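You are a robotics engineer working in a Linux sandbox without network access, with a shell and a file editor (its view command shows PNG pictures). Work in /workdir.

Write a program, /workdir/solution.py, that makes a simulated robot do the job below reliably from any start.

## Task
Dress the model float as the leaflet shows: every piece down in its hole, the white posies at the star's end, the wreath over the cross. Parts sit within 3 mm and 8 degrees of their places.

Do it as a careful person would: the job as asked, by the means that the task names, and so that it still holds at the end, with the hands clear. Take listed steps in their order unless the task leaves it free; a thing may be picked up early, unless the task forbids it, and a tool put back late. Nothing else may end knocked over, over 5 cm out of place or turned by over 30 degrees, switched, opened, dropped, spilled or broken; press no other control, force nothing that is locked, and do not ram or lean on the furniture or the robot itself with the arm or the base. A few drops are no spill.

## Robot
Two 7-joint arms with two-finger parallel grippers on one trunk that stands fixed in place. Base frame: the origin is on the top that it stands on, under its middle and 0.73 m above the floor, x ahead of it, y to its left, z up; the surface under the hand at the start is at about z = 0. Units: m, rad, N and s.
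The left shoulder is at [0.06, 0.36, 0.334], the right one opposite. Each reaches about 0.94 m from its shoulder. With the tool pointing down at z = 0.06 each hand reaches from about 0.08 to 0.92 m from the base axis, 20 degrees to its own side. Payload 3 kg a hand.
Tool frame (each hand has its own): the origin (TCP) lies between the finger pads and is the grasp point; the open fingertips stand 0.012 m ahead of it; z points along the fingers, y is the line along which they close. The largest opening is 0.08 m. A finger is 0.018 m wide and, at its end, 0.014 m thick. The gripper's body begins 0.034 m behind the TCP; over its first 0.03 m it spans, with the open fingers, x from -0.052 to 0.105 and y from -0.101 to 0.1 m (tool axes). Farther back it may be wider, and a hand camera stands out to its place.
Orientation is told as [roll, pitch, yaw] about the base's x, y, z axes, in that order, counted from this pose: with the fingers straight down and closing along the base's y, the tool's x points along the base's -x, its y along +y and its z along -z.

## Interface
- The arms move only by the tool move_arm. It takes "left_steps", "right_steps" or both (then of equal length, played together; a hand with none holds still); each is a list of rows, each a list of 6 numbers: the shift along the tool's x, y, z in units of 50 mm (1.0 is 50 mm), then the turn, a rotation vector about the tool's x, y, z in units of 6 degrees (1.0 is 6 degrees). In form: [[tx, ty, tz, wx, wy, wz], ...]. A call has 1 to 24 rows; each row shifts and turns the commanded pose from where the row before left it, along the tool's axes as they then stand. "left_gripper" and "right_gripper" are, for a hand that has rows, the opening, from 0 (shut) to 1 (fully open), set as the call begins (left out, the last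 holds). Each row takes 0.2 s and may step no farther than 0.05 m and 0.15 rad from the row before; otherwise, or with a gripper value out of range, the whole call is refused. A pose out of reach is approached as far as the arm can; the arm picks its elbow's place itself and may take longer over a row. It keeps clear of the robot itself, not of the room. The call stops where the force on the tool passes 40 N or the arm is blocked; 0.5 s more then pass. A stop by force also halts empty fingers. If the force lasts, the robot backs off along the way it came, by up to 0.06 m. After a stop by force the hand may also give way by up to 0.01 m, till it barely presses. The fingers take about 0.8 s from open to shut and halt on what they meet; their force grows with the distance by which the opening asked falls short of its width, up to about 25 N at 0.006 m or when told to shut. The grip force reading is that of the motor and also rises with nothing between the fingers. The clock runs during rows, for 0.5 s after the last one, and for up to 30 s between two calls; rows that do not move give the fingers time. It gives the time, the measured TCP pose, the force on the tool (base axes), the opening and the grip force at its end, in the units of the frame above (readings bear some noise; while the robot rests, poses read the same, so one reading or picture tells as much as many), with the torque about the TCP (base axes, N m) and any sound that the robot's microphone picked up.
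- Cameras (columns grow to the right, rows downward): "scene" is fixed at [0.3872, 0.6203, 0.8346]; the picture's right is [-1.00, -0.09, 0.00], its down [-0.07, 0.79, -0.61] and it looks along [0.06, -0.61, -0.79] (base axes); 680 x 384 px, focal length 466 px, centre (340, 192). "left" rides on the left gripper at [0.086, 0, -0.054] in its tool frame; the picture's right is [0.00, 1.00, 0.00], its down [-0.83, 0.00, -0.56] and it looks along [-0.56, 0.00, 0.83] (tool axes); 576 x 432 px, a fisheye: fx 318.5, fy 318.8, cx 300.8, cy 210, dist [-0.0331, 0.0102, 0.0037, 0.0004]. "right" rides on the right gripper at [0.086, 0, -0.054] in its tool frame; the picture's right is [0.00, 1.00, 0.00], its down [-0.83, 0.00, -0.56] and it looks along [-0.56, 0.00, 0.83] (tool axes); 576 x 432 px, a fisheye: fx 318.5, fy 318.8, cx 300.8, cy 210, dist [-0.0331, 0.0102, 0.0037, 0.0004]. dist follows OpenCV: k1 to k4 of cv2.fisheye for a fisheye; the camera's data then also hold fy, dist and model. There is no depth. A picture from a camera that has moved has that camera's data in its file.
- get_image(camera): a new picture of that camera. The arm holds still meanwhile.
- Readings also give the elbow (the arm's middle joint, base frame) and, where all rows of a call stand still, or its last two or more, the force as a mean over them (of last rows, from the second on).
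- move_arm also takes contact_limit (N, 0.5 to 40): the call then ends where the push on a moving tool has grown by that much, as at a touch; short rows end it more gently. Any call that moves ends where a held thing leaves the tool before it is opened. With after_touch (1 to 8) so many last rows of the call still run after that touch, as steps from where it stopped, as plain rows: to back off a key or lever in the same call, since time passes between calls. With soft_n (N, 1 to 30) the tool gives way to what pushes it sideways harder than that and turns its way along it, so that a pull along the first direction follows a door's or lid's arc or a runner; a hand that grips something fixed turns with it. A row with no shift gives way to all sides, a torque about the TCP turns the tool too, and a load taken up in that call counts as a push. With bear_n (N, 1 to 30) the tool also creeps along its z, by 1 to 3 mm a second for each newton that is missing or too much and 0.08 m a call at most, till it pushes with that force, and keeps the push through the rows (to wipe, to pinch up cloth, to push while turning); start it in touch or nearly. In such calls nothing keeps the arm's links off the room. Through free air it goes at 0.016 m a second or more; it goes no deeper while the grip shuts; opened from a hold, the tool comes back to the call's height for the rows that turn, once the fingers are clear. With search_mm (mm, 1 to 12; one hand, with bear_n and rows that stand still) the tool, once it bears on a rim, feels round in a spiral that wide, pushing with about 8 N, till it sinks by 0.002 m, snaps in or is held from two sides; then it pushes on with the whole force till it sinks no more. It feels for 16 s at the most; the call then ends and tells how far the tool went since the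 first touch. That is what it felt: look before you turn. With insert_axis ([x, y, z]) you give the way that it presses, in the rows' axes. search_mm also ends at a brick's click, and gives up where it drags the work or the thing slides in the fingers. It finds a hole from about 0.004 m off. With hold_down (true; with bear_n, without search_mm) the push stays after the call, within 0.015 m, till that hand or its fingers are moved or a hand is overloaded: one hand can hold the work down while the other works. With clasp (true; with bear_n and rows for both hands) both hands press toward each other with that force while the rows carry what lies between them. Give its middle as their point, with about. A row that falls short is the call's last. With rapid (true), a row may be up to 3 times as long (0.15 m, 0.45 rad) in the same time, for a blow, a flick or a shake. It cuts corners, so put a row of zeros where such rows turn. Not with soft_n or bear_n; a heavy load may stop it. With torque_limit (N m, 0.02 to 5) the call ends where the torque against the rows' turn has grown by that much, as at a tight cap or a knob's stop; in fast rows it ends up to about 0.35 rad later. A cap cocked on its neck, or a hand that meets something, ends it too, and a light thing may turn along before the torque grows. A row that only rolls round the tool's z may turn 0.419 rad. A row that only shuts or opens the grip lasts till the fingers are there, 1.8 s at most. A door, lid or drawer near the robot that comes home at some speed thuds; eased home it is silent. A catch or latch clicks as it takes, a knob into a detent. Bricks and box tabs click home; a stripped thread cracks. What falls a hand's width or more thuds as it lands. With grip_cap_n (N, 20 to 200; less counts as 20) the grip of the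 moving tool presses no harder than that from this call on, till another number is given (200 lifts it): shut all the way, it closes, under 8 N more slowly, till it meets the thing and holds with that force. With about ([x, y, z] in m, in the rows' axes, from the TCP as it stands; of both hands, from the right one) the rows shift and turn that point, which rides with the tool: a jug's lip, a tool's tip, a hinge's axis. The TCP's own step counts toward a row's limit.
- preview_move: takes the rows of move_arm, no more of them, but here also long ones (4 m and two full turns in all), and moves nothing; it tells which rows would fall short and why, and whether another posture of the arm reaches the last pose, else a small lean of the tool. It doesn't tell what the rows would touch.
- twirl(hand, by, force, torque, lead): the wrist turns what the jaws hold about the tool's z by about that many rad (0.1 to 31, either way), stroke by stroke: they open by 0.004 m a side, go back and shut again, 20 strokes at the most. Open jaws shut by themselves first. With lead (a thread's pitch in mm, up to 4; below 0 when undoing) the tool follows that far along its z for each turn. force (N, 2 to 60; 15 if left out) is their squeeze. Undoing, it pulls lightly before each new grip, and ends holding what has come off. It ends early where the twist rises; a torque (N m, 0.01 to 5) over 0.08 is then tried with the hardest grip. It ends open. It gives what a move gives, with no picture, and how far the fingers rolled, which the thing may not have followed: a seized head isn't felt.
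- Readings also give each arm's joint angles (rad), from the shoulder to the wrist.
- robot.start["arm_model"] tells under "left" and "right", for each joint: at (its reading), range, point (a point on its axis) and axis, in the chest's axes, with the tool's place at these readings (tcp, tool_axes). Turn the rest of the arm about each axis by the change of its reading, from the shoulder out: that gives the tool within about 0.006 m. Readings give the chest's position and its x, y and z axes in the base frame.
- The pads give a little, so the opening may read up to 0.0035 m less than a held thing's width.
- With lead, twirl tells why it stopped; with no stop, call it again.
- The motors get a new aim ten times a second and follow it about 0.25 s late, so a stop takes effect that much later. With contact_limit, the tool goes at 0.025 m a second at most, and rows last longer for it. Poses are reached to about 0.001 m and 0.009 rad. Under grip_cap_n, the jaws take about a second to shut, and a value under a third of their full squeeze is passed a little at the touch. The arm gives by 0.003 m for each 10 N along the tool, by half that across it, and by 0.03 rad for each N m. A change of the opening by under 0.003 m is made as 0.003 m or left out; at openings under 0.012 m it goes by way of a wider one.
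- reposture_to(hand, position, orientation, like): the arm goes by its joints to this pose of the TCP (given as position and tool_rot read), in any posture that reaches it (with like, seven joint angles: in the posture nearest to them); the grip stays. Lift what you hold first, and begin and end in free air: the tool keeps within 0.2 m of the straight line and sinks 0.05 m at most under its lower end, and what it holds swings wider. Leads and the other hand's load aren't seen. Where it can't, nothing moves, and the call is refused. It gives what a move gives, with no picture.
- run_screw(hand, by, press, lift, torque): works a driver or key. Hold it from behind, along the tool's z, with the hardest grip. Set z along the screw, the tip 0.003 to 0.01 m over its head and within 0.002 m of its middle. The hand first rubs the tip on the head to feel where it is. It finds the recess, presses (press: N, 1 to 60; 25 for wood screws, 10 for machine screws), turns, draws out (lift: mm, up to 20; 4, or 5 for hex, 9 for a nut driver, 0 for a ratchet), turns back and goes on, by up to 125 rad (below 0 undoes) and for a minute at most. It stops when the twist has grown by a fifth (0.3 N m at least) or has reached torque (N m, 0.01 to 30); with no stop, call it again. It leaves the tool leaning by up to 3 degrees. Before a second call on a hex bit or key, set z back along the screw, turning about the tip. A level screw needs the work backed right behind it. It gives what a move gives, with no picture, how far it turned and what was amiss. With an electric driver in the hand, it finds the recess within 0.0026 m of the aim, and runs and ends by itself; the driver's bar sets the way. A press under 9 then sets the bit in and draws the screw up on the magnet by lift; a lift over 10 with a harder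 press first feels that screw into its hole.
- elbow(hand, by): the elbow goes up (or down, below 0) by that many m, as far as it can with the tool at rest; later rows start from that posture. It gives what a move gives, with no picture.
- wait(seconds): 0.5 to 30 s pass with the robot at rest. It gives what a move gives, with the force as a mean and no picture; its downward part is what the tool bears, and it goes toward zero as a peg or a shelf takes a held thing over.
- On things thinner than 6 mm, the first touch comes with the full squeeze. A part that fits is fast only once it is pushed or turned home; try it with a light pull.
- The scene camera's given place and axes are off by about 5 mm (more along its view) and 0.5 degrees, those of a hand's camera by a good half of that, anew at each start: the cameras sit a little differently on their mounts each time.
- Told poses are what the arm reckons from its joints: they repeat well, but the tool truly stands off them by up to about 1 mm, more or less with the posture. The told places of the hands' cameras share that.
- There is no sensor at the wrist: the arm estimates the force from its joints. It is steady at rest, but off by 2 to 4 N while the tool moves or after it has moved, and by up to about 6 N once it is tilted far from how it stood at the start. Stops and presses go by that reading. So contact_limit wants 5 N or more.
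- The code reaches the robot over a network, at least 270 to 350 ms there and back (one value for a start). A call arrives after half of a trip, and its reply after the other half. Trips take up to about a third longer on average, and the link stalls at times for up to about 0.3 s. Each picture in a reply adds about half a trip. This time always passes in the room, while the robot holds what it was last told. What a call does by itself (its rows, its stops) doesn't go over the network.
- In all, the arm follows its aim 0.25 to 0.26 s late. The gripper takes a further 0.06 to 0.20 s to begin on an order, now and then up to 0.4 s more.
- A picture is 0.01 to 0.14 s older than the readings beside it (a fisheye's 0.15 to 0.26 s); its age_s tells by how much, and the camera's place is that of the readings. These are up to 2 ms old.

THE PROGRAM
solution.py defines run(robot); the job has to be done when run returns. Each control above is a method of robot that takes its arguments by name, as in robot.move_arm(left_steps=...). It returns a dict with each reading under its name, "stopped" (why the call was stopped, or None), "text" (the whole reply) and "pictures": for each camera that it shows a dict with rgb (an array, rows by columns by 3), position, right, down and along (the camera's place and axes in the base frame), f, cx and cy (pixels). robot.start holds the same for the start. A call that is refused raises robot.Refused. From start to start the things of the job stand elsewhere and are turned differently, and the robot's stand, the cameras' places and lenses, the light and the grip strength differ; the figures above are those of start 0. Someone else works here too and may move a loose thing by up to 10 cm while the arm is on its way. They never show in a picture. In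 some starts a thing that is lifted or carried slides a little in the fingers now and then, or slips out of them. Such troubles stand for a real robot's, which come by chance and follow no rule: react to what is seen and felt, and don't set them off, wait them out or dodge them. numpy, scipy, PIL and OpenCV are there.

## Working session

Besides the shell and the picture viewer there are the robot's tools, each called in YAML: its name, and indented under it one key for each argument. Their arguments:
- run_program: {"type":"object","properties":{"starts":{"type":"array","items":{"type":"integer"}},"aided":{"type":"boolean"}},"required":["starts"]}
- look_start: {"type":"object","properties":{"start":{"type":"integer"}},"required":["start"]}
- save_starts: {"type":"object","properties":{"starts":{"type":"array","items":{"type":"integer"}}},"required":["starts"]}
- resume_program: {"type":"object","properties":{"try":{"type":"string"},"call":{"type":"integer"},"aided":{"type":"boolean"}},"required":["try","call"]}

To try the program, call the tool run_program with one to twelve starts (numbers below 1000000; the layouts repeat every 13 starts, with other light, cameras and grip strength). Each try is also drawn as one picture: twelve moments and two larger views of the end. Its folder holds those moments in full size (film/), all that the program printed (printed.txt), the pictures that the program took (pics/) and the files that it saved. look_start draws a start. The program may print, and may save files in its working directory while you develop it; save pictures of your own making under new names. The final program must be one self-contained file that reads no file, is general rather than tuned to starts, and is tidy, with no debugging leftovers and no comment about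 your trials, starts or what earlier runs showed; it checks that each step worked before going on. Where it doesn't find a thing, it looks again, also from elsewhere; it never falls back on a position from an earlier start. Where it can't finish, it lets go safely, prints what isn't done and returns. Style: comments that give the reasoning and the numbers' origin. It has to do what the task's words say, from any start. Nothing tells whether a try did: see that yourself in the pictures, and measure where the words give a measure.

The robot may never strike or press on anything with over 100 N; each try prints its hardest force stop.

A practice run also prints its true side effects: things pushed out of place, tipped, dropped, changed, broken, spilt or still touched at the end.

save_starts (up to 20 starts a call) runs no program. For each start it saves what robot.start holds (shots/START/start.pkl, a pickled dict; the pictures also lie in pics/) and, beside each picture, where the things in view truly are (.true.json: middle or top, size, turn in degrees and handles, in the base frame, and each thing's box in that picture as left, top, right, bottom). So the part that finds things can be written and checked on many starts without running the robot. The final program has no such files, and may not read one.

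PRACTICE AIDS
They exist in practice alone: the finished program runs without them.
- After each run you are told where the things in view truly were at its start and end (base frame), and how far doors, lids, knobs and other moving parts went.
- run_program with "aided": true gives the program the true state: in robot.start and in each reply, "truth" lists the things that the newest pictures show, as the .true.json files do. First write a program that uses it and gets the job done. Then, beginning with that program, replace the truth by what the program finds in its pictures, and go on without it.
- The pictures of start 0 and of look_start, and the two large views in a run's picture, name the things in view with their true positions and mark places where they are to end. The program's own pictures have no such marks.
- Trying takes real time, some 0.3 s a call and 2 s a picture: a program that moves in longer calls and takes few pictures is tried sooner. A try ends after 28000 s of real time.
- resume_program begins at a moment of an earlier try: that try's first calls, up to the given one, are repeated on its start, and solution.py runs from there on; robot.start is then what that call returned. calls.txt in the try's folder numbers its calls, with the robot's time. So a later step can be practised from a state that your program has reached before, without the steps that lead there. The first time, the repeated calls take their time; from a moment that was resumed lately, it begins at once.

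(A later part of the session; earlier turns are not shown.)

View /workdir/pics/a.png

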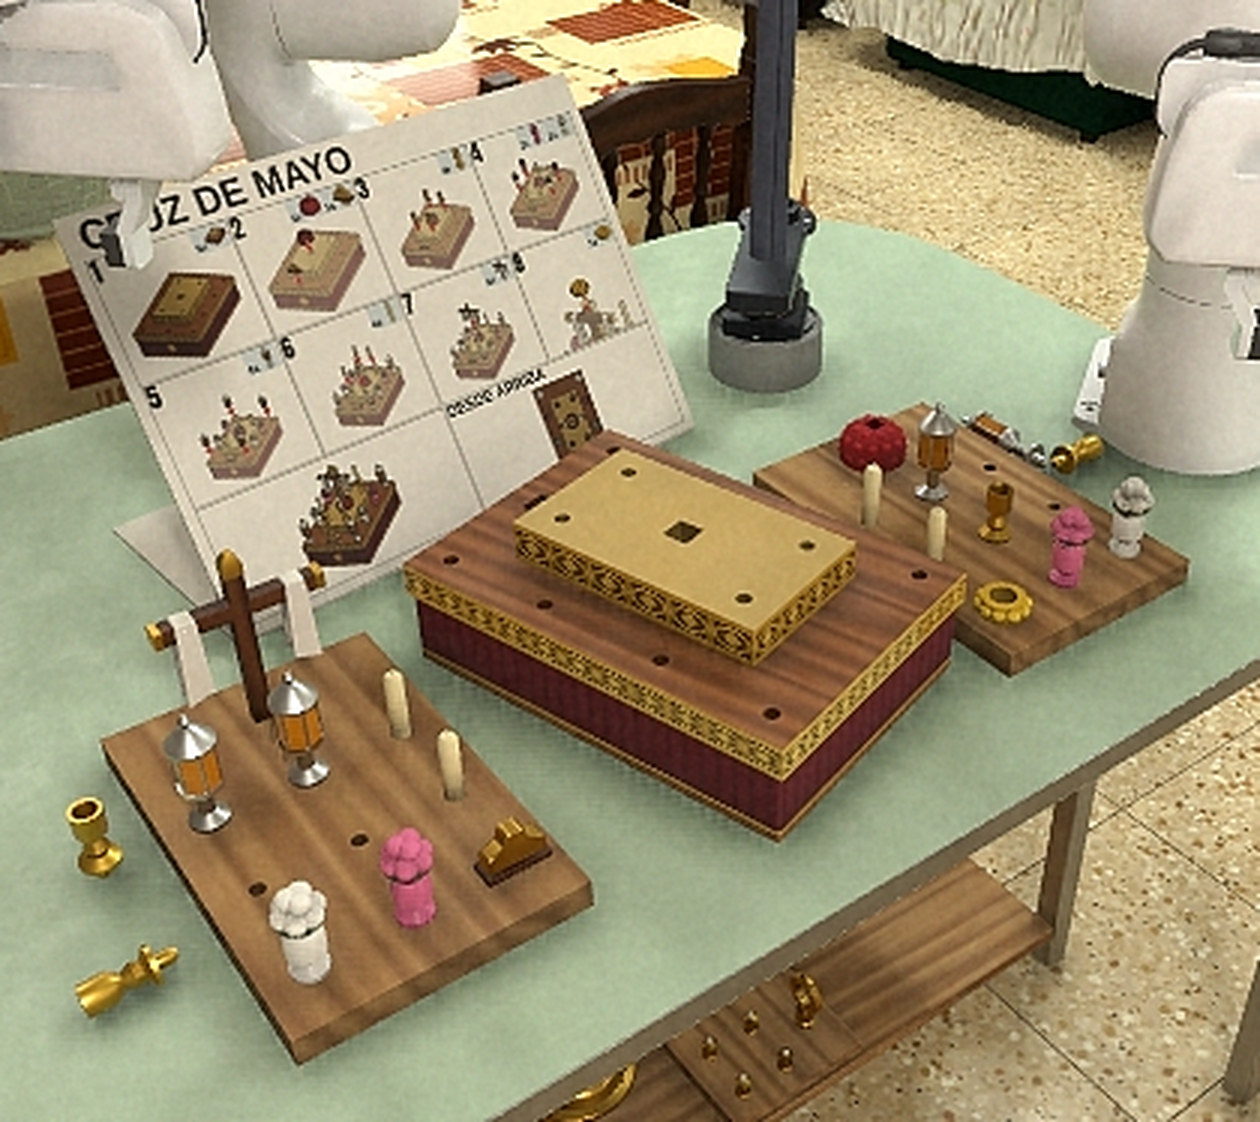

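```bash
mkdir -p /workdir/dev; cd /workdir; cat > dev/base.py <<'E'
import numpy as np, time, pickle, json
from scipy.spatial.transform import Rotation as Rot
R0=np.diag([-1.,1,-1])
def rpy2R(r): return Rot.from_euler('xyz',r).as_matrix()@R0
def R2rpy(R): return Rot.from_matrix(R@R0).as_euler('xyz')
def Rz(a): return Rot.from_euler('z',a).as_matrix()
CAM_P=np.array([0.086,0,-0.054]); CAM_R=np.array([[0,1,0],[-.8265,0,-.5628],[-.5628,0,.8265]]).T
class B:
    def __init__(s,robot): s.r=robot; s.last=robot.start; s.n=0
    def pose(s,h): return np.array(s.last[h+'_position']),rpy2R(s.last[h+'_tool_rot'])
    def rows(s,h,p,R,step=0.04,turn=0.13,frm=None):
        p0,Ra=frm or s.pose(h); rv=Rot.from_matrix(Ra.T@R).as_rotvec()
        n=int(max(1,np.ceil(np.linalg.norm(p-p0)/step),np.ceil(np.linalg.norm(rv)/turn)))
        out=[];Rc=Ra
        for i in range(n):
            out.append([*(Rc.T@(p-p0)/n/0.05),*(np.degrees(rv/n)/6)]); Rc=Rc@Rot.from_rotvec(rv/n).as_matrix()
        return [[float(x) for x in r] for r in out]
    def go(s,h,p,R,grip=None,step=0.04,**kw):
        rows=s.rows(h,np.array(p,float),R,step)
        for i in range(0,len(rows),24):
            a={h+'_steps':rows[i:i+24],**kw}
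            if grip is not None: a[h+'_gripper']=grip
            t=time.time(); s.last=s.r.move_arm(**a)
            pp,RR=s.pose(h)
            print(h,'t',s.last['t'],'real %.1f'%(time.time()-t),'err',((pp-p)*1000).round(1),np.degrees(Rot.from_matrix(RR@R.T).as_rotvec()).round(2),s.last['stopped'],list(s.last.get('pictures',{})),s.last[h+'_joint angles'],s.last[h+'_force'],s.last[h+'_width'])
            if s.last['stopped']: break
        return s.last
    def pic(s,c,name):
        t=time.time(); r=s.r.get_image(camera=c); print('pic real %.1f'%(time.time()-t))
        p=r['pictures'][c]; pickle.dump({**p,'reading':{k:v for k,v in s.last.items() if k!='pictures'},'truth':r.get('truth')},open(name+'.pkl','wb')); return r
def look(target,along,dist,up=(0,0,1)):
    a=np.array(along,float);a/=np.linalg.norm(a); d=np.array(up,float); d=d-a*(d@a); d/=np.linalg.norm(d)
    Rc=np.array([np.cross(d,a),d,a]).T
    R=Rot.from_matrix(Rc@CAM_R.T).as_matrix(); return np.array(target)-a*dist-R@CAM_P,R
E
cat dev/base.py > solution.py; cat >> solution.py <<'E'
def run(robot):
    b=B(robot)
    print([a for a in dir(robot) if not a.startswith('_')])
    print(robot.start.get('truth'))
    r=b.go('right',[0.6,-0.5,0.4],rpy2R([0,0,0]))
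    print(r['text']); print(r.keys())
    bl,br,tr,tl=map(np.array,([0.455,-0.335,0],[0.15,-0.035,0],[0.066,-0.142,0.268],[0.373,-0.45,0.258]))
    n=np.cross(br-bl,tl-bl); n/=np.linalg.norm(n); n*=np.sign(n[2]); print(n)
    P=lambda u,v: bl+(br-bl)*u+(tl-bl)*v
    b.go('left',[0.5,0.1,0.35],rpy2R([0,0,-1.5]))
    p,R=look(P(.5,.6),-n,0.33); print(p,R2rpy(R))
    print(robot.preview_move(left_steps=b.rows('left',p,R,1,3))['text'])
    b.go('left',p,R); r=b.pic('left','leaf0'); print(r['text']); print(r.keys())
    k=1
    for u,v in [(.85,.78),(.62,.78),(.38,.78),(.15,.78),(.15,.48),(.38,.48),(.62,.48),(.85,.48)]:
        p,R=look(P(u,v),-n,0.16); print(p); b.go('left',p,R); b.pic('left','leaf%d'%k); k+=1
    for u,v in [(.75,.2),(.25,.2)]:
        al=-n+np.array([0,0,-.4]); p,R=look(P(u,v),al,0.19); print(p); b.go('left',p+[0,0,0.05],R); b.go('left',p,R);b.pic('left','leaf%d'%k); k+=1
    b.go('left',p+[0,0,0.15],R)
    b.pic('scene','sc')
E
```

```text
(no output)
```

run_program:
  starts: [9]
  aided: true

```text
start 9: the program ran to its end; ended at 34 s after 29 calls; force stops 0; side effects: none; picture: runs/003_start9/film.png
truly, at the start (base frame, m): model float middle [0.417, -0.004, 0.054], turned -28.0 degrees; white posy middle [0.717, -0.156, 0.044], turned 135.0 degrees; pink posy middle [0.673, -0.112, 0.044], turned 135.0 degrees; brass knocker middle [0.629, -0.068, 0.029], turned 135.0 degrees; gilt candlestick middle [0.654, -0.305, 0.026], turned -41.0 degrees; gilt candlestick middle [0.73, -0.252, 0.011], turned 48.0 degrees; little taper middle [0.581, -0.116, 0.037], turned 135.0 degrees; little lantern middle [0.621, -0.252, 0.054], turned 135.0 degrees; little lantern middle [0.577, -0.208, 0.054], turned 135.0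 degrees; little taper middle [0.533, -0.164, 0.037], turned 135.0 degrees; wooden cross middle [0.529, -0.256, 0.076], turned 135.0 degrees; yellow wreath middle [0.356, 0.205, 0.027], turned 135.0 degrees; pink posy middle [0.313, 0.249, 0.044], turned 135.0 degrees; white posy middle [0.269, 0.293, 0.044], turned 135.0 degrees; little taper middle [0.308, 0.157, 0.037], turned 135.0 degrees; gilt candlestick middle [0.264, 0.201, 0.034], turned 135.0 degrees
truly, at the end (base frame, m): model float middle [0.457, 0.067, 0.054], turned -28.0 degrees; white posy middle [0.717, -0.156, 0.044], turned 135.0 degrees; pink posy middle [0.673, -0.112, 0.044], turned 135.0 degrees; brass knocker middle [0.629, -0.068, 0.029], turned 135.0 degrees; gilt candlestick middle [0.654, -0.305, 0.026], turned -41.0 degrees; gilt candlestick middle [0.73, -0.252, 0.011], turned 48.0 degrees; little taper middle [0.581, -0.116, 0.037], turned 135.0 degrees; little lantern middle [0.621, -0.252, 0.054], turned 135.0 degrees; little lantern middle [0.577, -0.208, 0.054], turned 135.0 degrees; little taper middle [0.533, -0.164, 0.037], turned 135.0 degrees; wooden cross middle [0.529, -0.256, 0.076], turned 135.0 degrees; pink posy middle [0.313, 0.249, 0.044], turned 135.0 degrees; white posy middle [0.269, 0.293, 0.044], turned 135.0 degrees; little taper middle [0.308, 0.157, 0.037], turned 135.0 degrees; gilt candlestick middle [0.264, 0.201, 0.034], turned 135.0 degrees; gilt candlestick middle [0.13, 0.264, 0.011], turned 61.0 degrees
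.5, 0.8, -1.2] 0.0801
pic real 1.5
taken
dict_keys(['stopped', 'text', 'taken', 'truth', 'pictures'])
[ 0.15952471 -0.14150304  0.26888059]
left t 11.4 real 1.2 err [-0.3 -0.3  0.9] [-0.04  0.18  0.17] None [] [0.73, -0.119, 0.562, 2.421, 0.766, 0.723, -1.613] [0.6, -0.7, 0.2] 0.0801
pic real 1.0
[ 0.22967471 -0.21050304  0.26888059]
left t 13.4 real 0.9 err [ 1.1  0.2 -1.2] [0.07 0.29 0.09] None [] [0.689, 0.164, 0.522, 2.129, 0.541, 0.742, -1.527] [0.8, -0.6, -0.6] 0.0801
pic real 0.9
[ 0.30287471 -0.28250304  0.26888059]
left t 15.3 real 0.9 err [-0.9 -0.5  0.9] [ 0.28 -0.07 -0.03] None [] [0.728, 0.445, 0.457, 1.745, 0.337, 0.853, -1.424] [-0.1, -0.8, 0.6] 0.0801
pic real 0.9
[ 0.37302471 -0.35150304  0.26888059]
left t 17.1 real 1.0 err [0.1 0.5 0.8] [ 0.01 -0.01 -0.29] None [] [0.799, 0.77, 0.4, 1.222, 0.208, 1.056, -1.368] [-1.1, 1.1, 0.3] 0.0801
pic real 1.0
[ 0.39762471 -0.31700304  0.19148059]
left t 19.0 real 0.9 err [ 0.1 -0.7  0.1] [-0.44 -0.07  0.3 ] None [] [0.744, 0.784, 0.38, 1.393, 0.257, 0.897, -1.492] [1.0, 0.0, 0.3] 0.0801
pic real 0.9
[ 0.32747471 -0.24800304  0.19148059]
left t 21.0 real 1.0 err [ 0.1  0.1 -0.2] [ 0.26 -0.25  0.05] None [] [0.658, 0.508, 0.466, 1.868, 0.361, 0.709, -1.555] [0.6, 1.6, -1.4] 0.0801
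pic real 0.9
[ 0.25427471 -0.17600304  0.19148059]
left t 22.9 real 0.9 err [-0.1  0.7 -0.4] [-0.11  0.11 -0.  ] None [] [0.567, 0.258, 0.595, 2.243, 0.572, 0.585, -1.677] [1.8, 0.4, 0.1] 0.0801
pic real 1.0
[ 0.18412471 -0.10700304  0.19148059]
left t 24.7 real 0.9 err [1.  0.1 0.1] [-0.11  0.11  0.11] None [] [0.55, -0.002, 0.702, 2.522, 0.874, 0.565, -1.834] [0.5, -0.7, -0.6] 0.0801
pic real 1.0
[ 0.23790989 -0.10447245  0.14884205]
left t 26.6 real 0.9 err [-0.5 -0.3 -0.1] [0.15 0.16 0.01] None [] [0.524, 0.038, 0.651, 2.435, 0.264, 0.621, -1.384] [0.2, 0.8, -1.3] 0.0801
left t 28.0 real 1.1 err [-0.2 -1.1  0.6] [ 0.04 -0.36 -0.13] None [] [0.548, 0.176, 0.621, 2.456, 0.148, 0.475, -1.319] [0.0, 0.3, -0.4] 0.0801
pic real 1.1
[ 0.39040989 -0.25447245  0.14884205]
left t 30.4 real 1.3 err [ 0.5  0.4 -0.1] [ 0.03  0.37 -0.23] None [] [0.675, 0.614, 0.438, 1.623, -0.073, 0.906, -1.272] [-1.3, 1.4, -1.3] 0.0801
left t 31.6 real 0.7 err [-0.2 -0.3 -0.2] [ 0.04 -0.2   0.36] None [] [0.695, 0.686, 0.414, 1.644, -0.106, 0.81, -1.255] [0.4, -1.9, -0.8] 0.0801
pic real 1.1
left t 33.7 real 1.0 err [-0.   0.5 -0.1] [-0.09  0.08 -0.06] None [] [0.649, 0.504, 0.478, 1.532, -0.045, 1.098, -1.26] [-1.2, -0.1, -2.0] 0.0801
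pic real 0.9
```

```bash
cd /workdir; ls runs/003_start9 runs/003_start9/*/; head -c 6000 runs/003_start9/printed.txt | cut -c1-600; head -5 runs/003_start9/calls.txt | cut -c1-400; python3 -c "
import pickle,cv2,numpy as np
ims=[cv2.resize(pickle.load(open(f'runs/003_start9/leaf{k}.pkl','rb'))['rgb'][::-1,::-1,::-1],None,fx=1.3,fy=1.3,interpolation=cv2.INTER_CUBIC) for k in range(11)]
cv2.imwrite('pics/a.png',np.vstack([np.hstack([ims[4],ims[3]]),np.hstack([ims[2],ims[1]])]))
cv2.imwrite('pics/b.png',np.vstack([np.hstack([ims[5],ims[6]]),np.hstack([ims[7],ims[8]])]))
cv2.imwrite('pics/c.png',np.vstack([np.hstack([ims[10],ims[9]]),np.hstack([ims[0],ims[0]*0])]))
"
```

```text
runs/003_start9:
calls.txt
film
film.png
leaf0.pkl
leaf1.pkl
leaf10.pkl
leaf2.pkl
leaf3.pkl
leaf4.pkl
leaf5.pkl
leaf6.pkl
leaf7.pkl
leaf8.pkl
leaf9.pkl
pics
printed.txt
sc.pkl
solution.py

runs/003_start9/film/:
00_0s.png
01_6s.png
02_6s.png
03_11s.png
04_17s.png
05_23s.png
06_23s.png
07_28s.png
08_34s.png
09_34s.png
10_34s.png
11_34s.png

runs/003_start9/pics/:
000_left.json
000_left.png
000_right.json
000_right.png
000_scene.json
000_scene.png
006_left.json
006_left.png
009_left.json
009_left.png
011_left.json
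011_left.png
013_left.json
013_left.png
016_left.json
016_left.png
018_left.json
018_left.png
020_left.json
020_left.png
023_left.json
023_left.png
025_left.json
025_left.png
029_left.json
029_left.png
032_left.json
032_left.png
035_scene.json
035_scene.png
['Refused', 'start']
[{'name': 'model float', 'centre': [0.417, -0.004, 0.054], 'size': [0.21, 0.3, 0.108], 'yaw': -28.0, 'tilt': 0, 'foot_top_z': [0.0, 0.108]}, {'name': 'white posy', 'centre': [0.717, -0.156, 0.044], 'size': [0.03, 0.03, 0.072], 'yaw': 135.0, 'tilt': 0, 'foot_top_z': [0.008, 0.08]}, {'name': 'pink posy', 'centre': [0.673, -0.112, 0.044], 'size': [0.03, 0.03, 0.072], 'yaw': 135.0, 'tilt': 0, 'foot_top_z': [0.008, 0.08]}, {'name': 'brass knocker', 'centre': [0.629, -0.068, 0.029], 'size': [0.042, 0.018, 0.041], 'yaw': 135.0, 'tilt': 0, 'foot_top_z': [0.008, 0.049]}, {'name': 'gilt candlestick', 'c
right t 2.7 real 1.5 err [ 0.1 -0.1 -0.1] [-0.   -0.11 -0.11] None [] [-0.131, -0.01, -0.122, 1.904, -0.002, 1.246, -0.251] [0.4, 0.2, -0.3] 0.0801
t: 2.7
left_position: [0.6016, 0.3228, 0.3684]
left_tool_rot: [0.003, 0.0, -0.004]
left_force: [-0.7, -1.0, -1.4]
left_ft_torque: [0.14, -0.06, 0.03]
left_width: 0.0801
left_gripper_force: 0.1
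left_joint angles: [0.054, -0.04, 0.014, 2.021, -0.002, 1.159, 0.068]
left_elbow: [0.13, 0.3551, 0.6529]
right_position: [0.6001, -0.5001, 0.3999]
right_tool_rot: [0.0, -0.002, -0.002]
right_force: [0.4, 0.2, -0.3]
right_ft_torque: [-0.01, 0.17, 0.02]
right_width: 0.0801
right_gripper_force: 0.2
right_joint angles: [-0.131, -0.01, -0.122, 1.904, -0.002, 1.246, -0.251]
right_elbow: [0.1369, -0.3798, 0.6511]
right joints allow a turn about the tool's z of: [2.269, -3.316]
chest position: [-0.0, 0.0002, 0.3341]
chest axes: [[1.0, 0.0, 0.0], [0.0, 1.0, 0.0], [0.0, 0.0, 1.0]]
dict_keys(['stopped', 'text', 't', 'left_position', 'left_tool_rot', 'left_force', 'left_ft_torque', 'left_width', 'left_gripper_force', 'left_joint angles', 'left_elbow', 'right_position', 'right_tool_rot', 'right_force', 'right_ft_torque', 'right_width', 'right_gripper_force', 'right_joint angles', 'right_elbow', "right joints allow a turn about the tool's z of", 'chest position', 'chest axes', 'truth', 'pictures'])
[0.61685583 0.62713676 0.47559266]
left t 5.8 real 1.8 err [ 0.5  0.5 -0.3] [ 0.29  0.02 -0.06] None [] [0.328, -0.122, 0.199, 2.161, 0.023, 1.103, -0.986] [1.4, 1.0, -0.8] 0.0801
[ 0.38590021 -0.11918979  0.30329134] [-2.22044605e-16 -4.77336979e-01 -2.34793022e+00]
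every row is in reach
left t 8.7 real 1.4 err [-0.  -1.5  1.4] [-0.35 -0.3  -0.05] None [] [0.524, 0.119, 0.342, 2.042, 0.525, 1.004, -1.778] [0.5, 0.8, -1.2] 0.0801
pic real 1.5
taken
dict_keys(['stopped', 'text', 'taken', 'truth', 'pictures'])
[ 0.15952471 -0.14150304  0.26888059]
left t 11.4 real 1.2 err [-0.3 -0.3  0.9] [-0.04  0.18  0.17] None [] [0.73, -0.119, 0.562, 2.421, 0.766, 0.723, -1.613] [0.6, -0.7, 0.2] 0.0801
pic real 1.0
[ 0.22967471 -0.21050304  0.26888059]
left t 13.4 real 0.9 err [ 1.1  0.2 -1.2] [0.07 0.29 0.09] None [] [0.689, 0.164, 0.522, 2.129, 0.541, 0.742, -1.527] [0.8, -0.6, -0.6] 0.0801
pic real 0.9
[ 0.30287471 -0.28250304  0.26888059]
left t 15.3 real 0.9 err [-0.9 -0.5  0.9] [ 0.28 -0.07 -0.03] None [] [0.728, 0.445, 0.457, 1.745, 0.337, 0.853, -1.424] [-0.1, -0.8, 0.6] 0.0801
pic real 0.9
[ 0.37302471 -0.35150304  0.26888059]
left t 17.1 real 1.0 err [0.1 0.5 0.8] [ 0.01 -0.01 -0.29] None [] [0.799, 0.77, 0.4, 1.222, 0.208, 1.056, -1.368] [-1.1, 1.1, 0.3] 0.0801
pic real 1.0
[ 0.39762471 -0.31700304  0.19148059]
left t 19.0 real 0.9 err [ 0.1 -0.7  0.1] [-0.44 -0.07  0.3 ] None [] [0.744, 0.784, 0.38, 1.393, 0.257, 0.897, -1.492] [1.0, 0.0, 0.3] 0.0801
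pic real 0.9
[ 0.32747471 -0.24800304  0.19148059]
left t 21.0 real 1.0 err [ 0.1  0.1 -0.2] [ 0.26 -0.25  0.05] None [] [0.658, 0.508, 0.466, 1.868, 0.361, 0.709, -1.555] [0.6, 1.6, -1.4] 0.0801
pic real 0.9
[ 0.25427471 -0.17600304  0.19148059]
left t 22.9 real 0.9 err [-0.1  0.7 -0.4] [-0.11  0.11 -0.  ] None [] [0.567, 0.258, 0.595, 2.243, 0.572, 0.585, -1.677] [1.8, 0.4, 0.1] 0.0801
pic real 1.0
[ 0.18412471 -0.10700304  0.19148059]
left t 24.7 real 0.9 err [1.  0.1 0.1] [-0.11  0.11  0.11] None [] [0.55, -0.002, 0.702, 2.522, 0.874, 0.565, -1.834] [0.5, -0.7, -0.6] 0.0801
pic real 1.0
[ 0.23790989 -0.10447245  0.14884205]
left t 26.6 real 0.9 err [-0.5 -0.3 -0.1] [0.15 0.16 0.01] None [] [0.524, 0.038, 0.651, 2.435, 0.264, 0.621, -1.384] [0.2, 0.8, -1.3] 0.0801
left t 28.0 real 1.1 err [-0.2 -1.1  0.6] [ 0.04 -0.36 -0.13] None [] [0.
1 2.7 s move_arm
2 5.8 s move_arm
3 6.1 s preview_move
4 8.7 s move_arm
5 9.1 s get_image
```

View /workdir/pics/a.png

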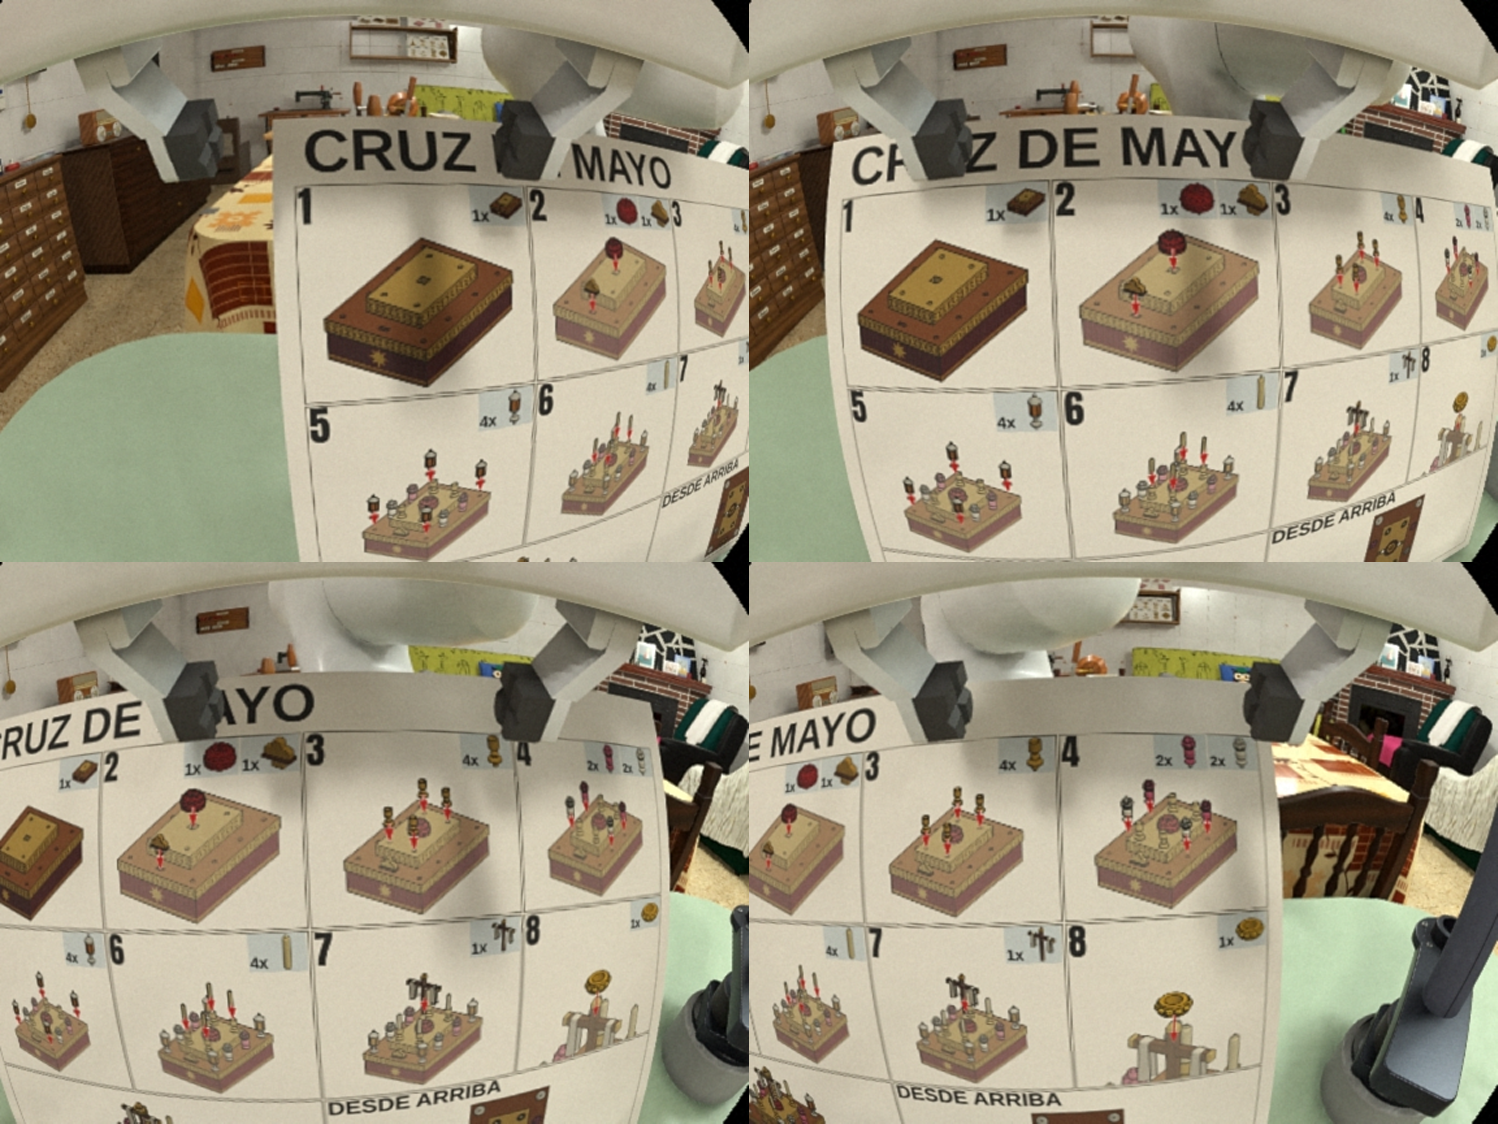

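View /workdir/pics/b.png

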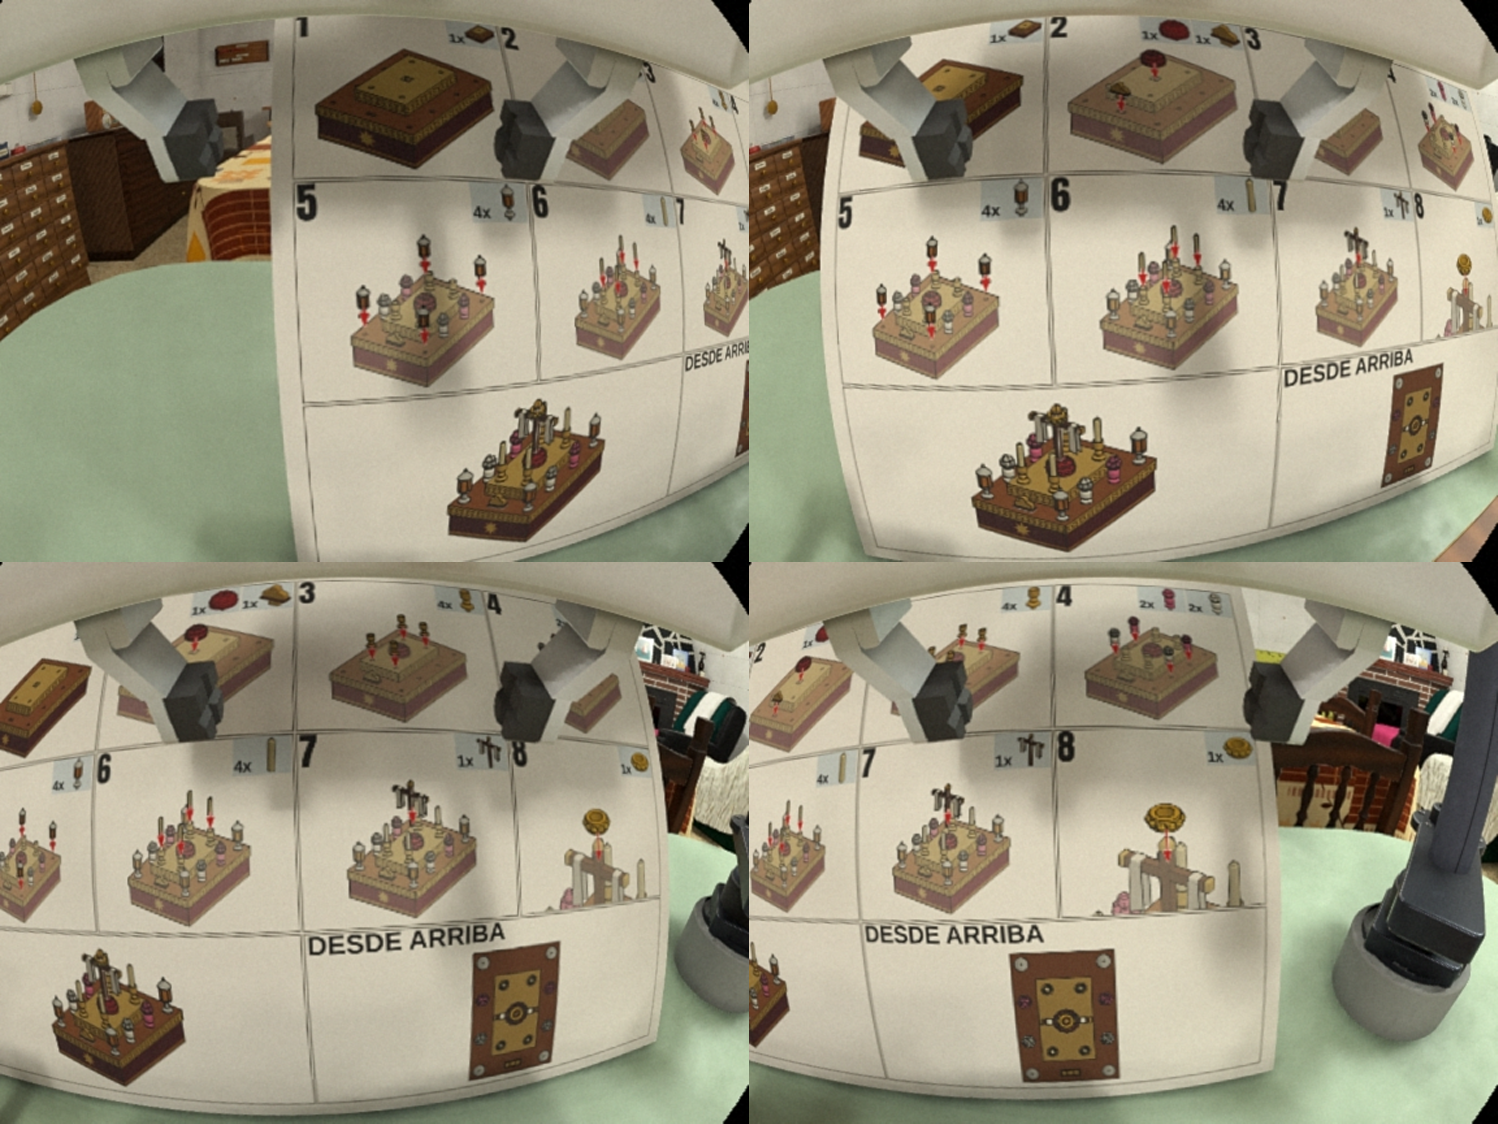

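View /workdir/pics/c.png

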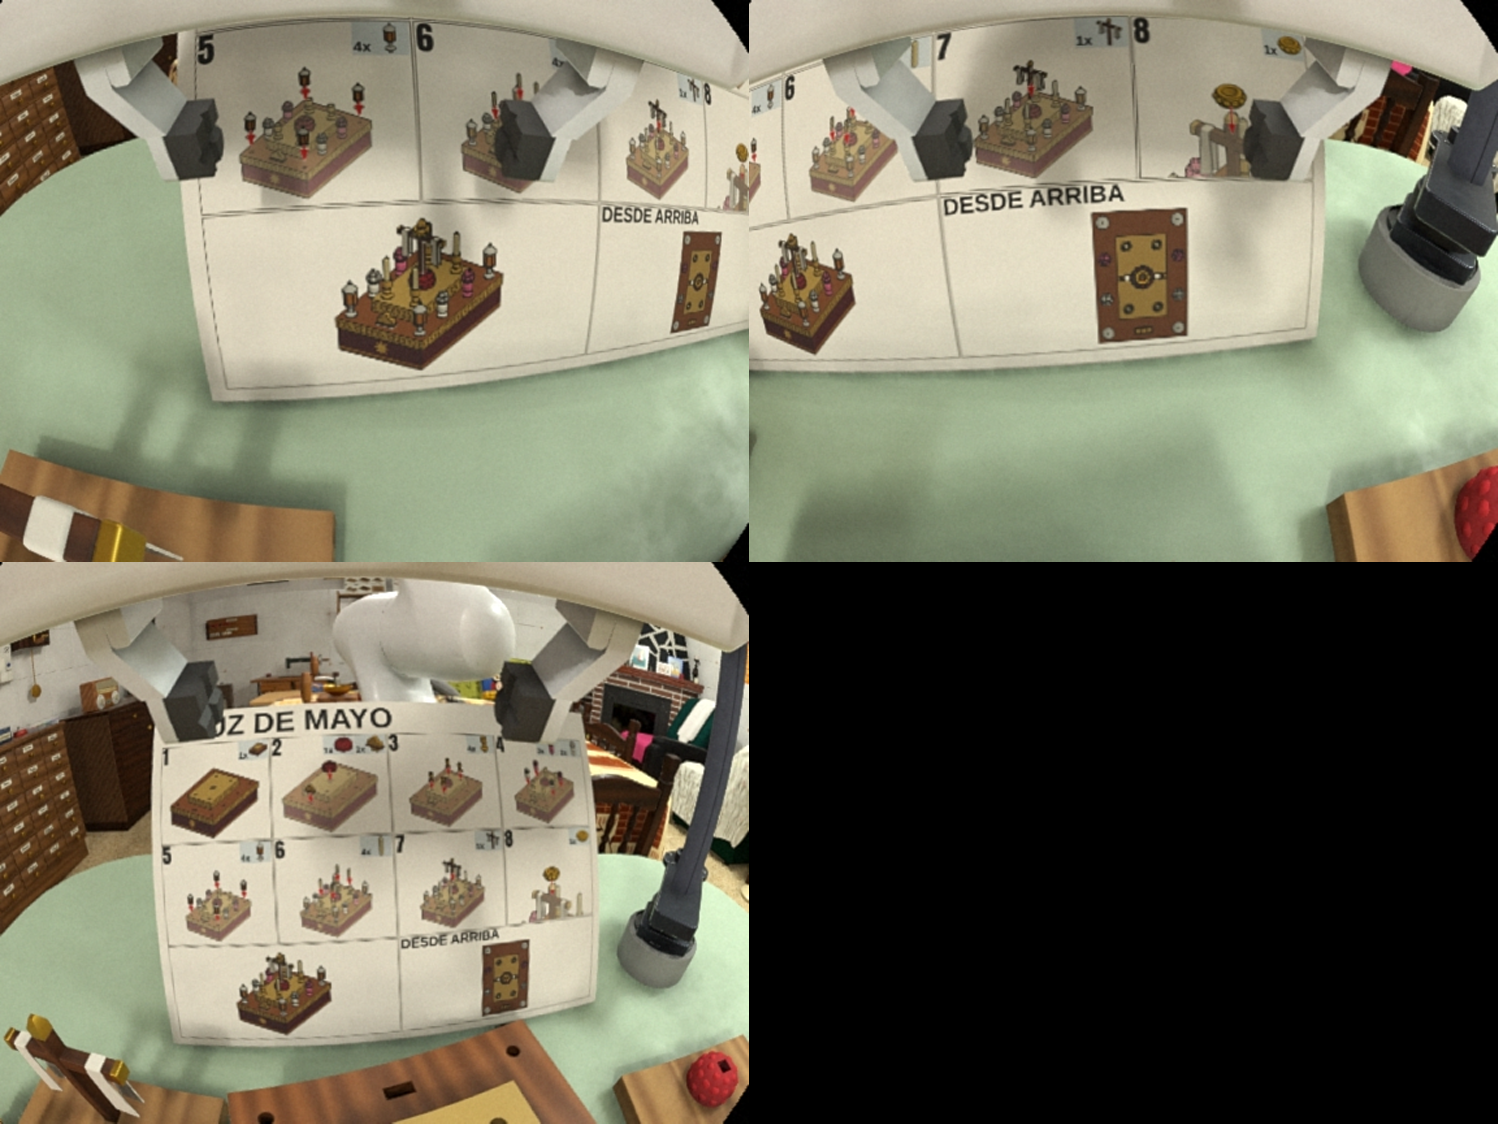

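```bash
cd /workdir; cat dev/base.py > solution.py; cat >> solution.py <<'E'
def run(robot):
    b=B(robot)
    import os,sys; print(os.cpu_count(), os.getcwd(), sys.version)
    b.go('left',[0.4,0.5,0.4],rpy2R([0,0,0]))
    k=0
    def view(h,tgt,yaw,pitch,dist,name):
        al=np.array([np.sin(pitch)*np.cos(yaw),np.sin(pitch)*np.sin(yaw),-np.cos(pitch)])
        up=np.array([np.cos(yaw),np.sin(yaw),0.])*np.cos(pitch)+np.array([0,0,np.sin(pitch)])
        p,R=look(tgt,al,dist,up); print(name,p.round(3))
        b.go(h,p,R); return b.pic(h,name)
    r=view('right',[0.62,-0.19,0.02],0,0.0,0.33,'rb0')
    r=view('right',[0.43,0.0,0.08],0,0.0,0.33,'fl0')
    F=[t for t in r['truth'] if t['name']=='model float'][0]; c=np.array(F['centre']); c[2]=0.09; print(F)
    for i,(yaw,pitch,d) in enumerate([(0,0,0.25),(-0.8,0,0.22),(0.8,0,0.22),(1.5,0.3,0.25),(-1.5,0.3,0.25),(0,0.59,0.3)]):
        view('right',c,yaw,pitch,d,'fl%d'%(i+1))
    view('right',[0.62,-0.19,0.02],0.8,0.2,0.27,'rb1')
    view('right',[0.62,-0.19,0.02],-0.8,0.2,0.27,'rb2')
    b.go('right',[0.6,-0.3,0.35],rpy2R([0,0,0]))
    view('left',[0.25,0.18,0.02],0,0,0.3,'lb0')
    view('left',[0.25,0.18,0.02],-0.8,0,0.22,'lb1')
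    view('left',[0.25,0.18,0.02],-2.3,0.3,0.25,'lb2')
    # look at the right hand from the side and front
    b.go('left',[0.5,0.3,0.35],rpy2R([0,0,-1.57]))
    b.go('right',[0.55,-0.15,0.3],rpy2R([0,0,0]))
    view('left',[0.55,-0.15,0.35],-1.57,1.57,0.38,'h0')
    b.go('right',[0.55,-0.15,0.3],rpy2R([0,0,1.57])); b.pic('left','h1')
    b.go('right',[0.55,-0.15,0.3],rpy2R([0,0,-1.57])); b.pic('left','h2')
    b.go('right',[0.55,-0.15,0.3],rpy2R([0,0,-1.57]),grip=0.2); robot.wait(seconds=1); b.pic('left','h3'); b.pic('right','h4')
E
```

```text
(no output)
```

run_program:
  starts: [9]
  aided: true

```text
start 9: the program ran to its end; ended at 72 s after 41 calls; force stops 0; side effects: none; picture: runs/004_start9/film.png
truly, at the start (base frame, m): model float middle [0.417, -0.004, 0.054], turned -28.0 degrees; white posy middle [0.717, -0.156, 0.044], turned 135.0 degrees; pink posy middle [0.673, -0.112, 0.044], turned 135.0 degrees; brass knocker middle [0.629, -0.068, 0.029], turned 135.0 degrees; gilt candlestick middle [0.654, -0.305, 0.026], turned -41.0 degrees; gilt candlestick middle [0.73, -0.252, 0.011], turned 48.0 degrees; little taper middle [0.581, -0.116, 0.037], turned 135.0 degrees; little lantern middle [0.621, -0.252, 0.054], turned 135.0 degrees; little lantern middle [0.577, -0.208, 0.054], turned 135.0 degrees; little taper middle [0.533, -0.164, 0.037], turned 135.0 degrees; wooden cross middle [0.529, -0.256, 0.076], turned 135.0 degrees; yellow wreath middle [0.356, 0.205, 0.027], turned 135.0 degrees; pink posy middle [0.313, 0.249, 0.044], turned 135.0 degrees; white posy middle [0.269, 0.293, 0.044], turned 135.0 degrees; little taper middle [0.308, 0.157, 0.037], turned 135.0 degrees; gilt candlestick middle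 [0.264, 0.201, 0.034], turned 135.0 degrees
truly, at the end (base frame, m): model float middle [0.417, -0.004, 0.054], turned -28.0 degrees; white posy middle [0.717, -0.156, 0.044], turned 135.0 degrees; pink posy middle [0.673, -0.112, 0.044], turned 135.0 degrees; brass knocker middle [0.629, -0.068, 0.029], turned 135.0 degrees; gilt candlestick middle [0.654, -0.305, 0.026], turned -41.0 degrees; gilt candlestick middle [0.73, -0.252, 0.011], turned 48.0 degrees; little taper middle [0.581, -0.116, 0.037], turned 135.0 degrees; little lantern middle [0.621, -0.252, 0.054], turned 135.0 degrees; little lantern middle [0.577, -0.208, 0.054], turned 135.0 degrees; little taper middle [0.533, -0.164, 0.037], turned 135.0 degrees; wooden cross middle [0.529, -0.256, 0.076], turned 135.0 degrees; yellow wreath middle [0.356, 0.205, 0.027], turned 135.0 degrees; pink posy middle [0.313, 0.249, 0.044], turned 135.0 degrees; white posy middle [0.269, 0.293, 0.044], turned 135.0 degrees; little taper middle [0.308, 0.157, 0.037], turned 135.0 degrees; gilt candlestick middle [0.264, 0.201, 0.034], turned 135.0 degrees
eal 3.1 err [ 0.5  0.  -0.1] [-0.3   0.36 -0.34] None [] [0.367, -0.077, 0.389, 2.428, 0.436, 0.648, 1.93] [0.0, 1.2, -1.2] 0.0801
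pic real 1.0
fl6 [ 0.336 -0.004  0.285]
right t 27.2 real 1.8 err [-0.4 -0.1 -0.3] [ 0.   -0.16  0.29] None [] [0.501, -0.25, 0.401, 2.456, 0.127, 0.925, 0.81] [1.0, 0.1, -0.6] 0.0801
pic real 1.1
rb1 [ 0.623 -0.187  0.202]
right t 30.4 real 1.6 err [-0.6 -1.  -0.7] [ 0.09  0.43 -0.16] None [] [0.241, 0.478, 0.126, 1.707, -0.222, 1.337, -0.34] [-0.2, -0.7, 0.6] 0.0801
pic real 1.0
rb2 [ 0.623 -0.193  0.202]
right t 34.3 real 1.9 err [0.1 0.4 0.7] [ 0.06 -0.46 -0.04] None [] [0.199, 0.382, -0.002, 1.876, 0.368, 1.127, 0.796] [-0.8, 0.8, -0.6] 0.0801
pic real 0.8
right t 36.9 real 1.2 err [ 0.7  0.5 -0.1] [-0.34 -0.    0.23] None [] [0.15, -0.024, -0.037, 2.051, -0.007, 1.115, 0.113] [0.3, 0.3, -0.9] 0.0801
lb0 [0.291 0.18  0.227]
left t 39.7 real 1.4 err [ 0.2 -1.1  1.7] [ 0.09  0.12 -0.12] None [] [0.222, -0.298, 0.274, 2.644, 0.339, 1.356, 0.29] [0.5, 0.6, -0.7] 0.0801
pic real 0.9
lb1 [0.278 0.151 0.147]
left t 42.4 real 1.2 err [ 0.8 -0.4 -0.4] [-0.1   0.03  0.29] None [] [0.351, -0.024, 0.421, 2.615, -0.003, 1.145, -0.024] [1.5, -0.2, -1.0] 0.0801
pic real 0.9
lb2 [0.255 0.186 0.182]
left t 46.6 real 2.0 err [-0.3  0.5  0.6] [-0.32  0.06 -0.05] None [] [1.576, -0.864, -0.853, 3.033, -1.028, 1.148, -0.705] [0.5, 0.5, -1.1] 0.0801
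pic real 0.9
left t 49.6 real 1.5 err [0.  0.4 0.4] [0.11 0.11 0.17] None [] [1.464, -0.852, -1.089, 2.314, -0.747, 1.384, -0.829] [0.3, 0.8, -0.7] 0.0801
right t 51.6 real 1.1 err [-1.1  0.5  0.1] [ 0.    0.   -0.06] None [] [0.288, -0.012, 0.119, 2.169, 0.002, 0.984, 0.407] [-0.9, -0.5, -0.5] 0.0801
h0 [0.55  0.137 0.391]
left t 54.0 real 1.3 err [-0.7 -0.9 -0.1] [ 0.18  0.06 -0.04] None [] [1.827, -1.253, -1.346, 2.3, -0.499, 0.757, -0.878] [2.2, 0.6, 1.7] 0.0801
pic real 1.3
right t 57.8 real 1.8 err [0.2 0.4 0.4] [-0.23  0.11  0.34] None [] [0.288, -0.007, 0.119, 2.161, -0.003, 0.99, -1.168] [0.4, 0.0, -0.4] 0.0801
pic real 1.1
right t 66.4 real 4.5 err [0.3 0.7 0.5] [ 0.28 -0.13 -7.33] None [] [2.14, -1.049, -1.386, 2.08, -1.03, 1.463, -3.485] [-1.1, 0.4, -1.0] 0.0801
right t 67.4 real 0.6 err [0.4 0.3 0.2] [ 0.23 -0.11 -0.06] None [] [2.143, -1.066, -1.381, 2.08, -1.042, 1.475, -3.608] [-0.8, 0.5, 0.3] 0.0801
pic real 0.9
right t 69.3 real 0.8 err [-0.6  0.1 -0.1] [-0.29 -0.11 -0.17] None [] [2.145, -1.061, -1.381, 2.08, -1.042, 1.478, -3.602] [0.3, 0.3, 1.0] 0.0154
pic real 0.8
pic real 0.8
```

save_starts:
  starts: [13,14,17,22,35,48]

```text
shots/13: start.pkl, pics/000_scene.true.json, pics/000_right.true.json, pics/000_left.true.json
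shots/14: start.pkl, pics/000_scene.true.json, pics/000_right.true.json, pics/000_left.true.json
shots/17: start.pkl, pics/000_scene.true.json, pics/000_right.true.json, pics/000_left.true.json
shots/22: start.pkl, pics/000_scene.true.json, pics/000_right.true.json, pics/000_left.true.json
shots/35: start.pkl, pics/000_scene.true.json, pics/000_right.true.json, pics/000_left.true.json
shots/48: start.pkl, pics/000_scene.true.json, pics/000_right.true.json, pics/000_left.true.json
```

```bash
cd /workdir; head -1 runs/004_start9/printed.txt; cat > dev/mont.py <<'E'
import pickle,cv2,numpy as np,sys
def mont(files,out,cols=2,scale=1.3):
    ims=[]
    for f in files:
        im=pickle.load(open(f,'rb'))['rgb'][:,:,::-1] if f.endswith('pkl') else cv2.imread(f)
        im=cv2.resize(im,None,fx=scale,fy=scale,interpolation=cv2.INTER_CUBIC)
        cv2.putText(im,f.split('/')[-1][:-4],(5,15),0,0.5,(0,255,255),1); ims.append(im)
    H=max(i.shape[0] for i in ims);W=max(i.shape[1] for i in ims)
    o=np.zeros((H*((len(ims)+cols-1)//cols),W*cols,3),np.uint8)
    for k,i in enumerate(ims): o[H*(k//cols):H*(k//cols)+i.shape[0],W*(k%cols):W*(k%cols)+i.shape[1]]=i
    cv2.imwrite(out,o)
if __name__=='__main__': mont(sys.argv[4:],sys.argv[1],int(sys.argv[2]),float(sys.argv[3]))
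E
R=runs/004_start9; python3 dev/mont.py pics/a.png 2 1.3 $R/{fl1,fl3,rb1,lb1}.pkl;  python3 dev/mont.py pics/b.png 2 1.3 $R/{h0,h1,h3,h4}.pkl
python3 - <<'E'
import json,pickle
for s in (0,13,1,14,4,17,9,22,35,48):
    d=pickle.load(open(f'shots/{s}/start.pkl','rb'))
    T=json.load(open(f'shots/{s}/pics/000_scene.true.json'))['things']
    print(s,d['pictures']['scene']['position'],d['pictures']['left']['f'],d['pictures']['left']['cx'],d['pictures']['left']['dist'],d['left_position'],[(t['centre'],t['yaw']) for t in T[:3]])
E
```

```text
2 /workdir/runs/004_start9 3.13.15 (main, Aug  5 2026, 12:25:43) [GCC 15.3.0]
0 [0.3872 0.6203 0.8346] 318.5 300.8 [-0.0331  0.0102  0.0037  0.0004] [0.6519, 0.235, 0.3565] [([0.446, -0.024, 0.054], 136.0), ([0.717, -0.156, 0.044], 135.0), ([0.661, -0.347, 0.013], 97.0)]
13 [ 1.2569 -0.1646  0.6525] 318.5 300.8 [-0.0331  0.0102  0.0037  0.0004] [0.6246, 0.2584, 0.3079] [([0.446, -0.024, 0.054], 136.0), ([0.717, -0.156, 0.044], 135.0), ([0.661, -0.347, 0.013], 97.0)]
1 [ 1.1575 -0.1969  0.7883] 318.5 300.8 [-0.0331  0.0102  0.0037  0.0004] [0.5664, 0.1903, 0.3567] [([0.406, -0.005, 0.054], 134.0), ([0.685, -0.256, 0.013], -24.0), ([0.649, -0.331, 0.013], -177.0)]
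14 [ 1.225  -0.2792  0.6551] 318.5 300.8 [-0.0331  0.0102  0.0037  0.0004] [0.5232, 0.1656, 0.3273] [([0.406, -0.005, 0.054], 134.0), ([0.685, -0.256, 0.013], -24.0), ([0.649, -0.331, 0.013], -177.0)]
4 [ 1.2017 -0.1678  1.2272] 318.5 300.8 [-0.0331  0.0102  0.0037  0.0004] [0.6041, 0.2844, 0.3624] [([0.434, 0.013, 0.054], 140.0), ([0.663, -0.297, 0.013], -63.0), ([0.601, -0.369, 0.013], 38.0)]
17 [0.7119 0.4664 1.3806] 318.5 300.8 [-0.0331  0.0102  0.0037  0.0004] [0.616, 0.2775, 0.3474] [([0.434, 0.013, 0.054], 140.0), ([0.663, -0.297, 0.013], -63.0), ([0.601, -0.369, 0.013], 38.0)]
9 [1.236  0.1372 0.6856] 318.5 300.8 [-0.0331  0.0102  0.0037  0.0004] [0.6014, 0.323, 0.3685] [([0.417, -0.004, 0.054], -28.0), ([0.717, -0.156, 0.044], 135.0), ([0.673, -0.112, 0.044], 135.0)]
22 [1.4231 0.0712 1.0232] 318.5 300.8 [-0.0331  0.0102  0.0037  0.0004] [0.4792, 0.2458, 0.3824] [([0.417, -0.004, 0.054], -28.0), ([0.717, -0.156, 0.044], 135.0), ([0.673, -0.112, 0.044], 135.0)]
35 [0.4832 0.2972 1.0797] 318.5 300.8 [-0.0331  0.0102  0.0037  0.0004] [0.5525, 0.2008, 0.3615] [([0.417, -0.004, 0.054], -28.0), ([0.717, -0.156, 0.044], 135.0), ([0.673, -0.112, 0.044], 135.0)]
48 [0.3791 0.8106 0.6845] 318.5 300.8 [-0.0331  0.0102  0.0037  0.0004] [0.5727, 0.2405, 0.3836] [([0.417, -0.004, 0.054], -28.0), ([0.717, -0.156, 0.044], 135.0), ([0.673, -0.112, 0.044], 135.0)]
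```

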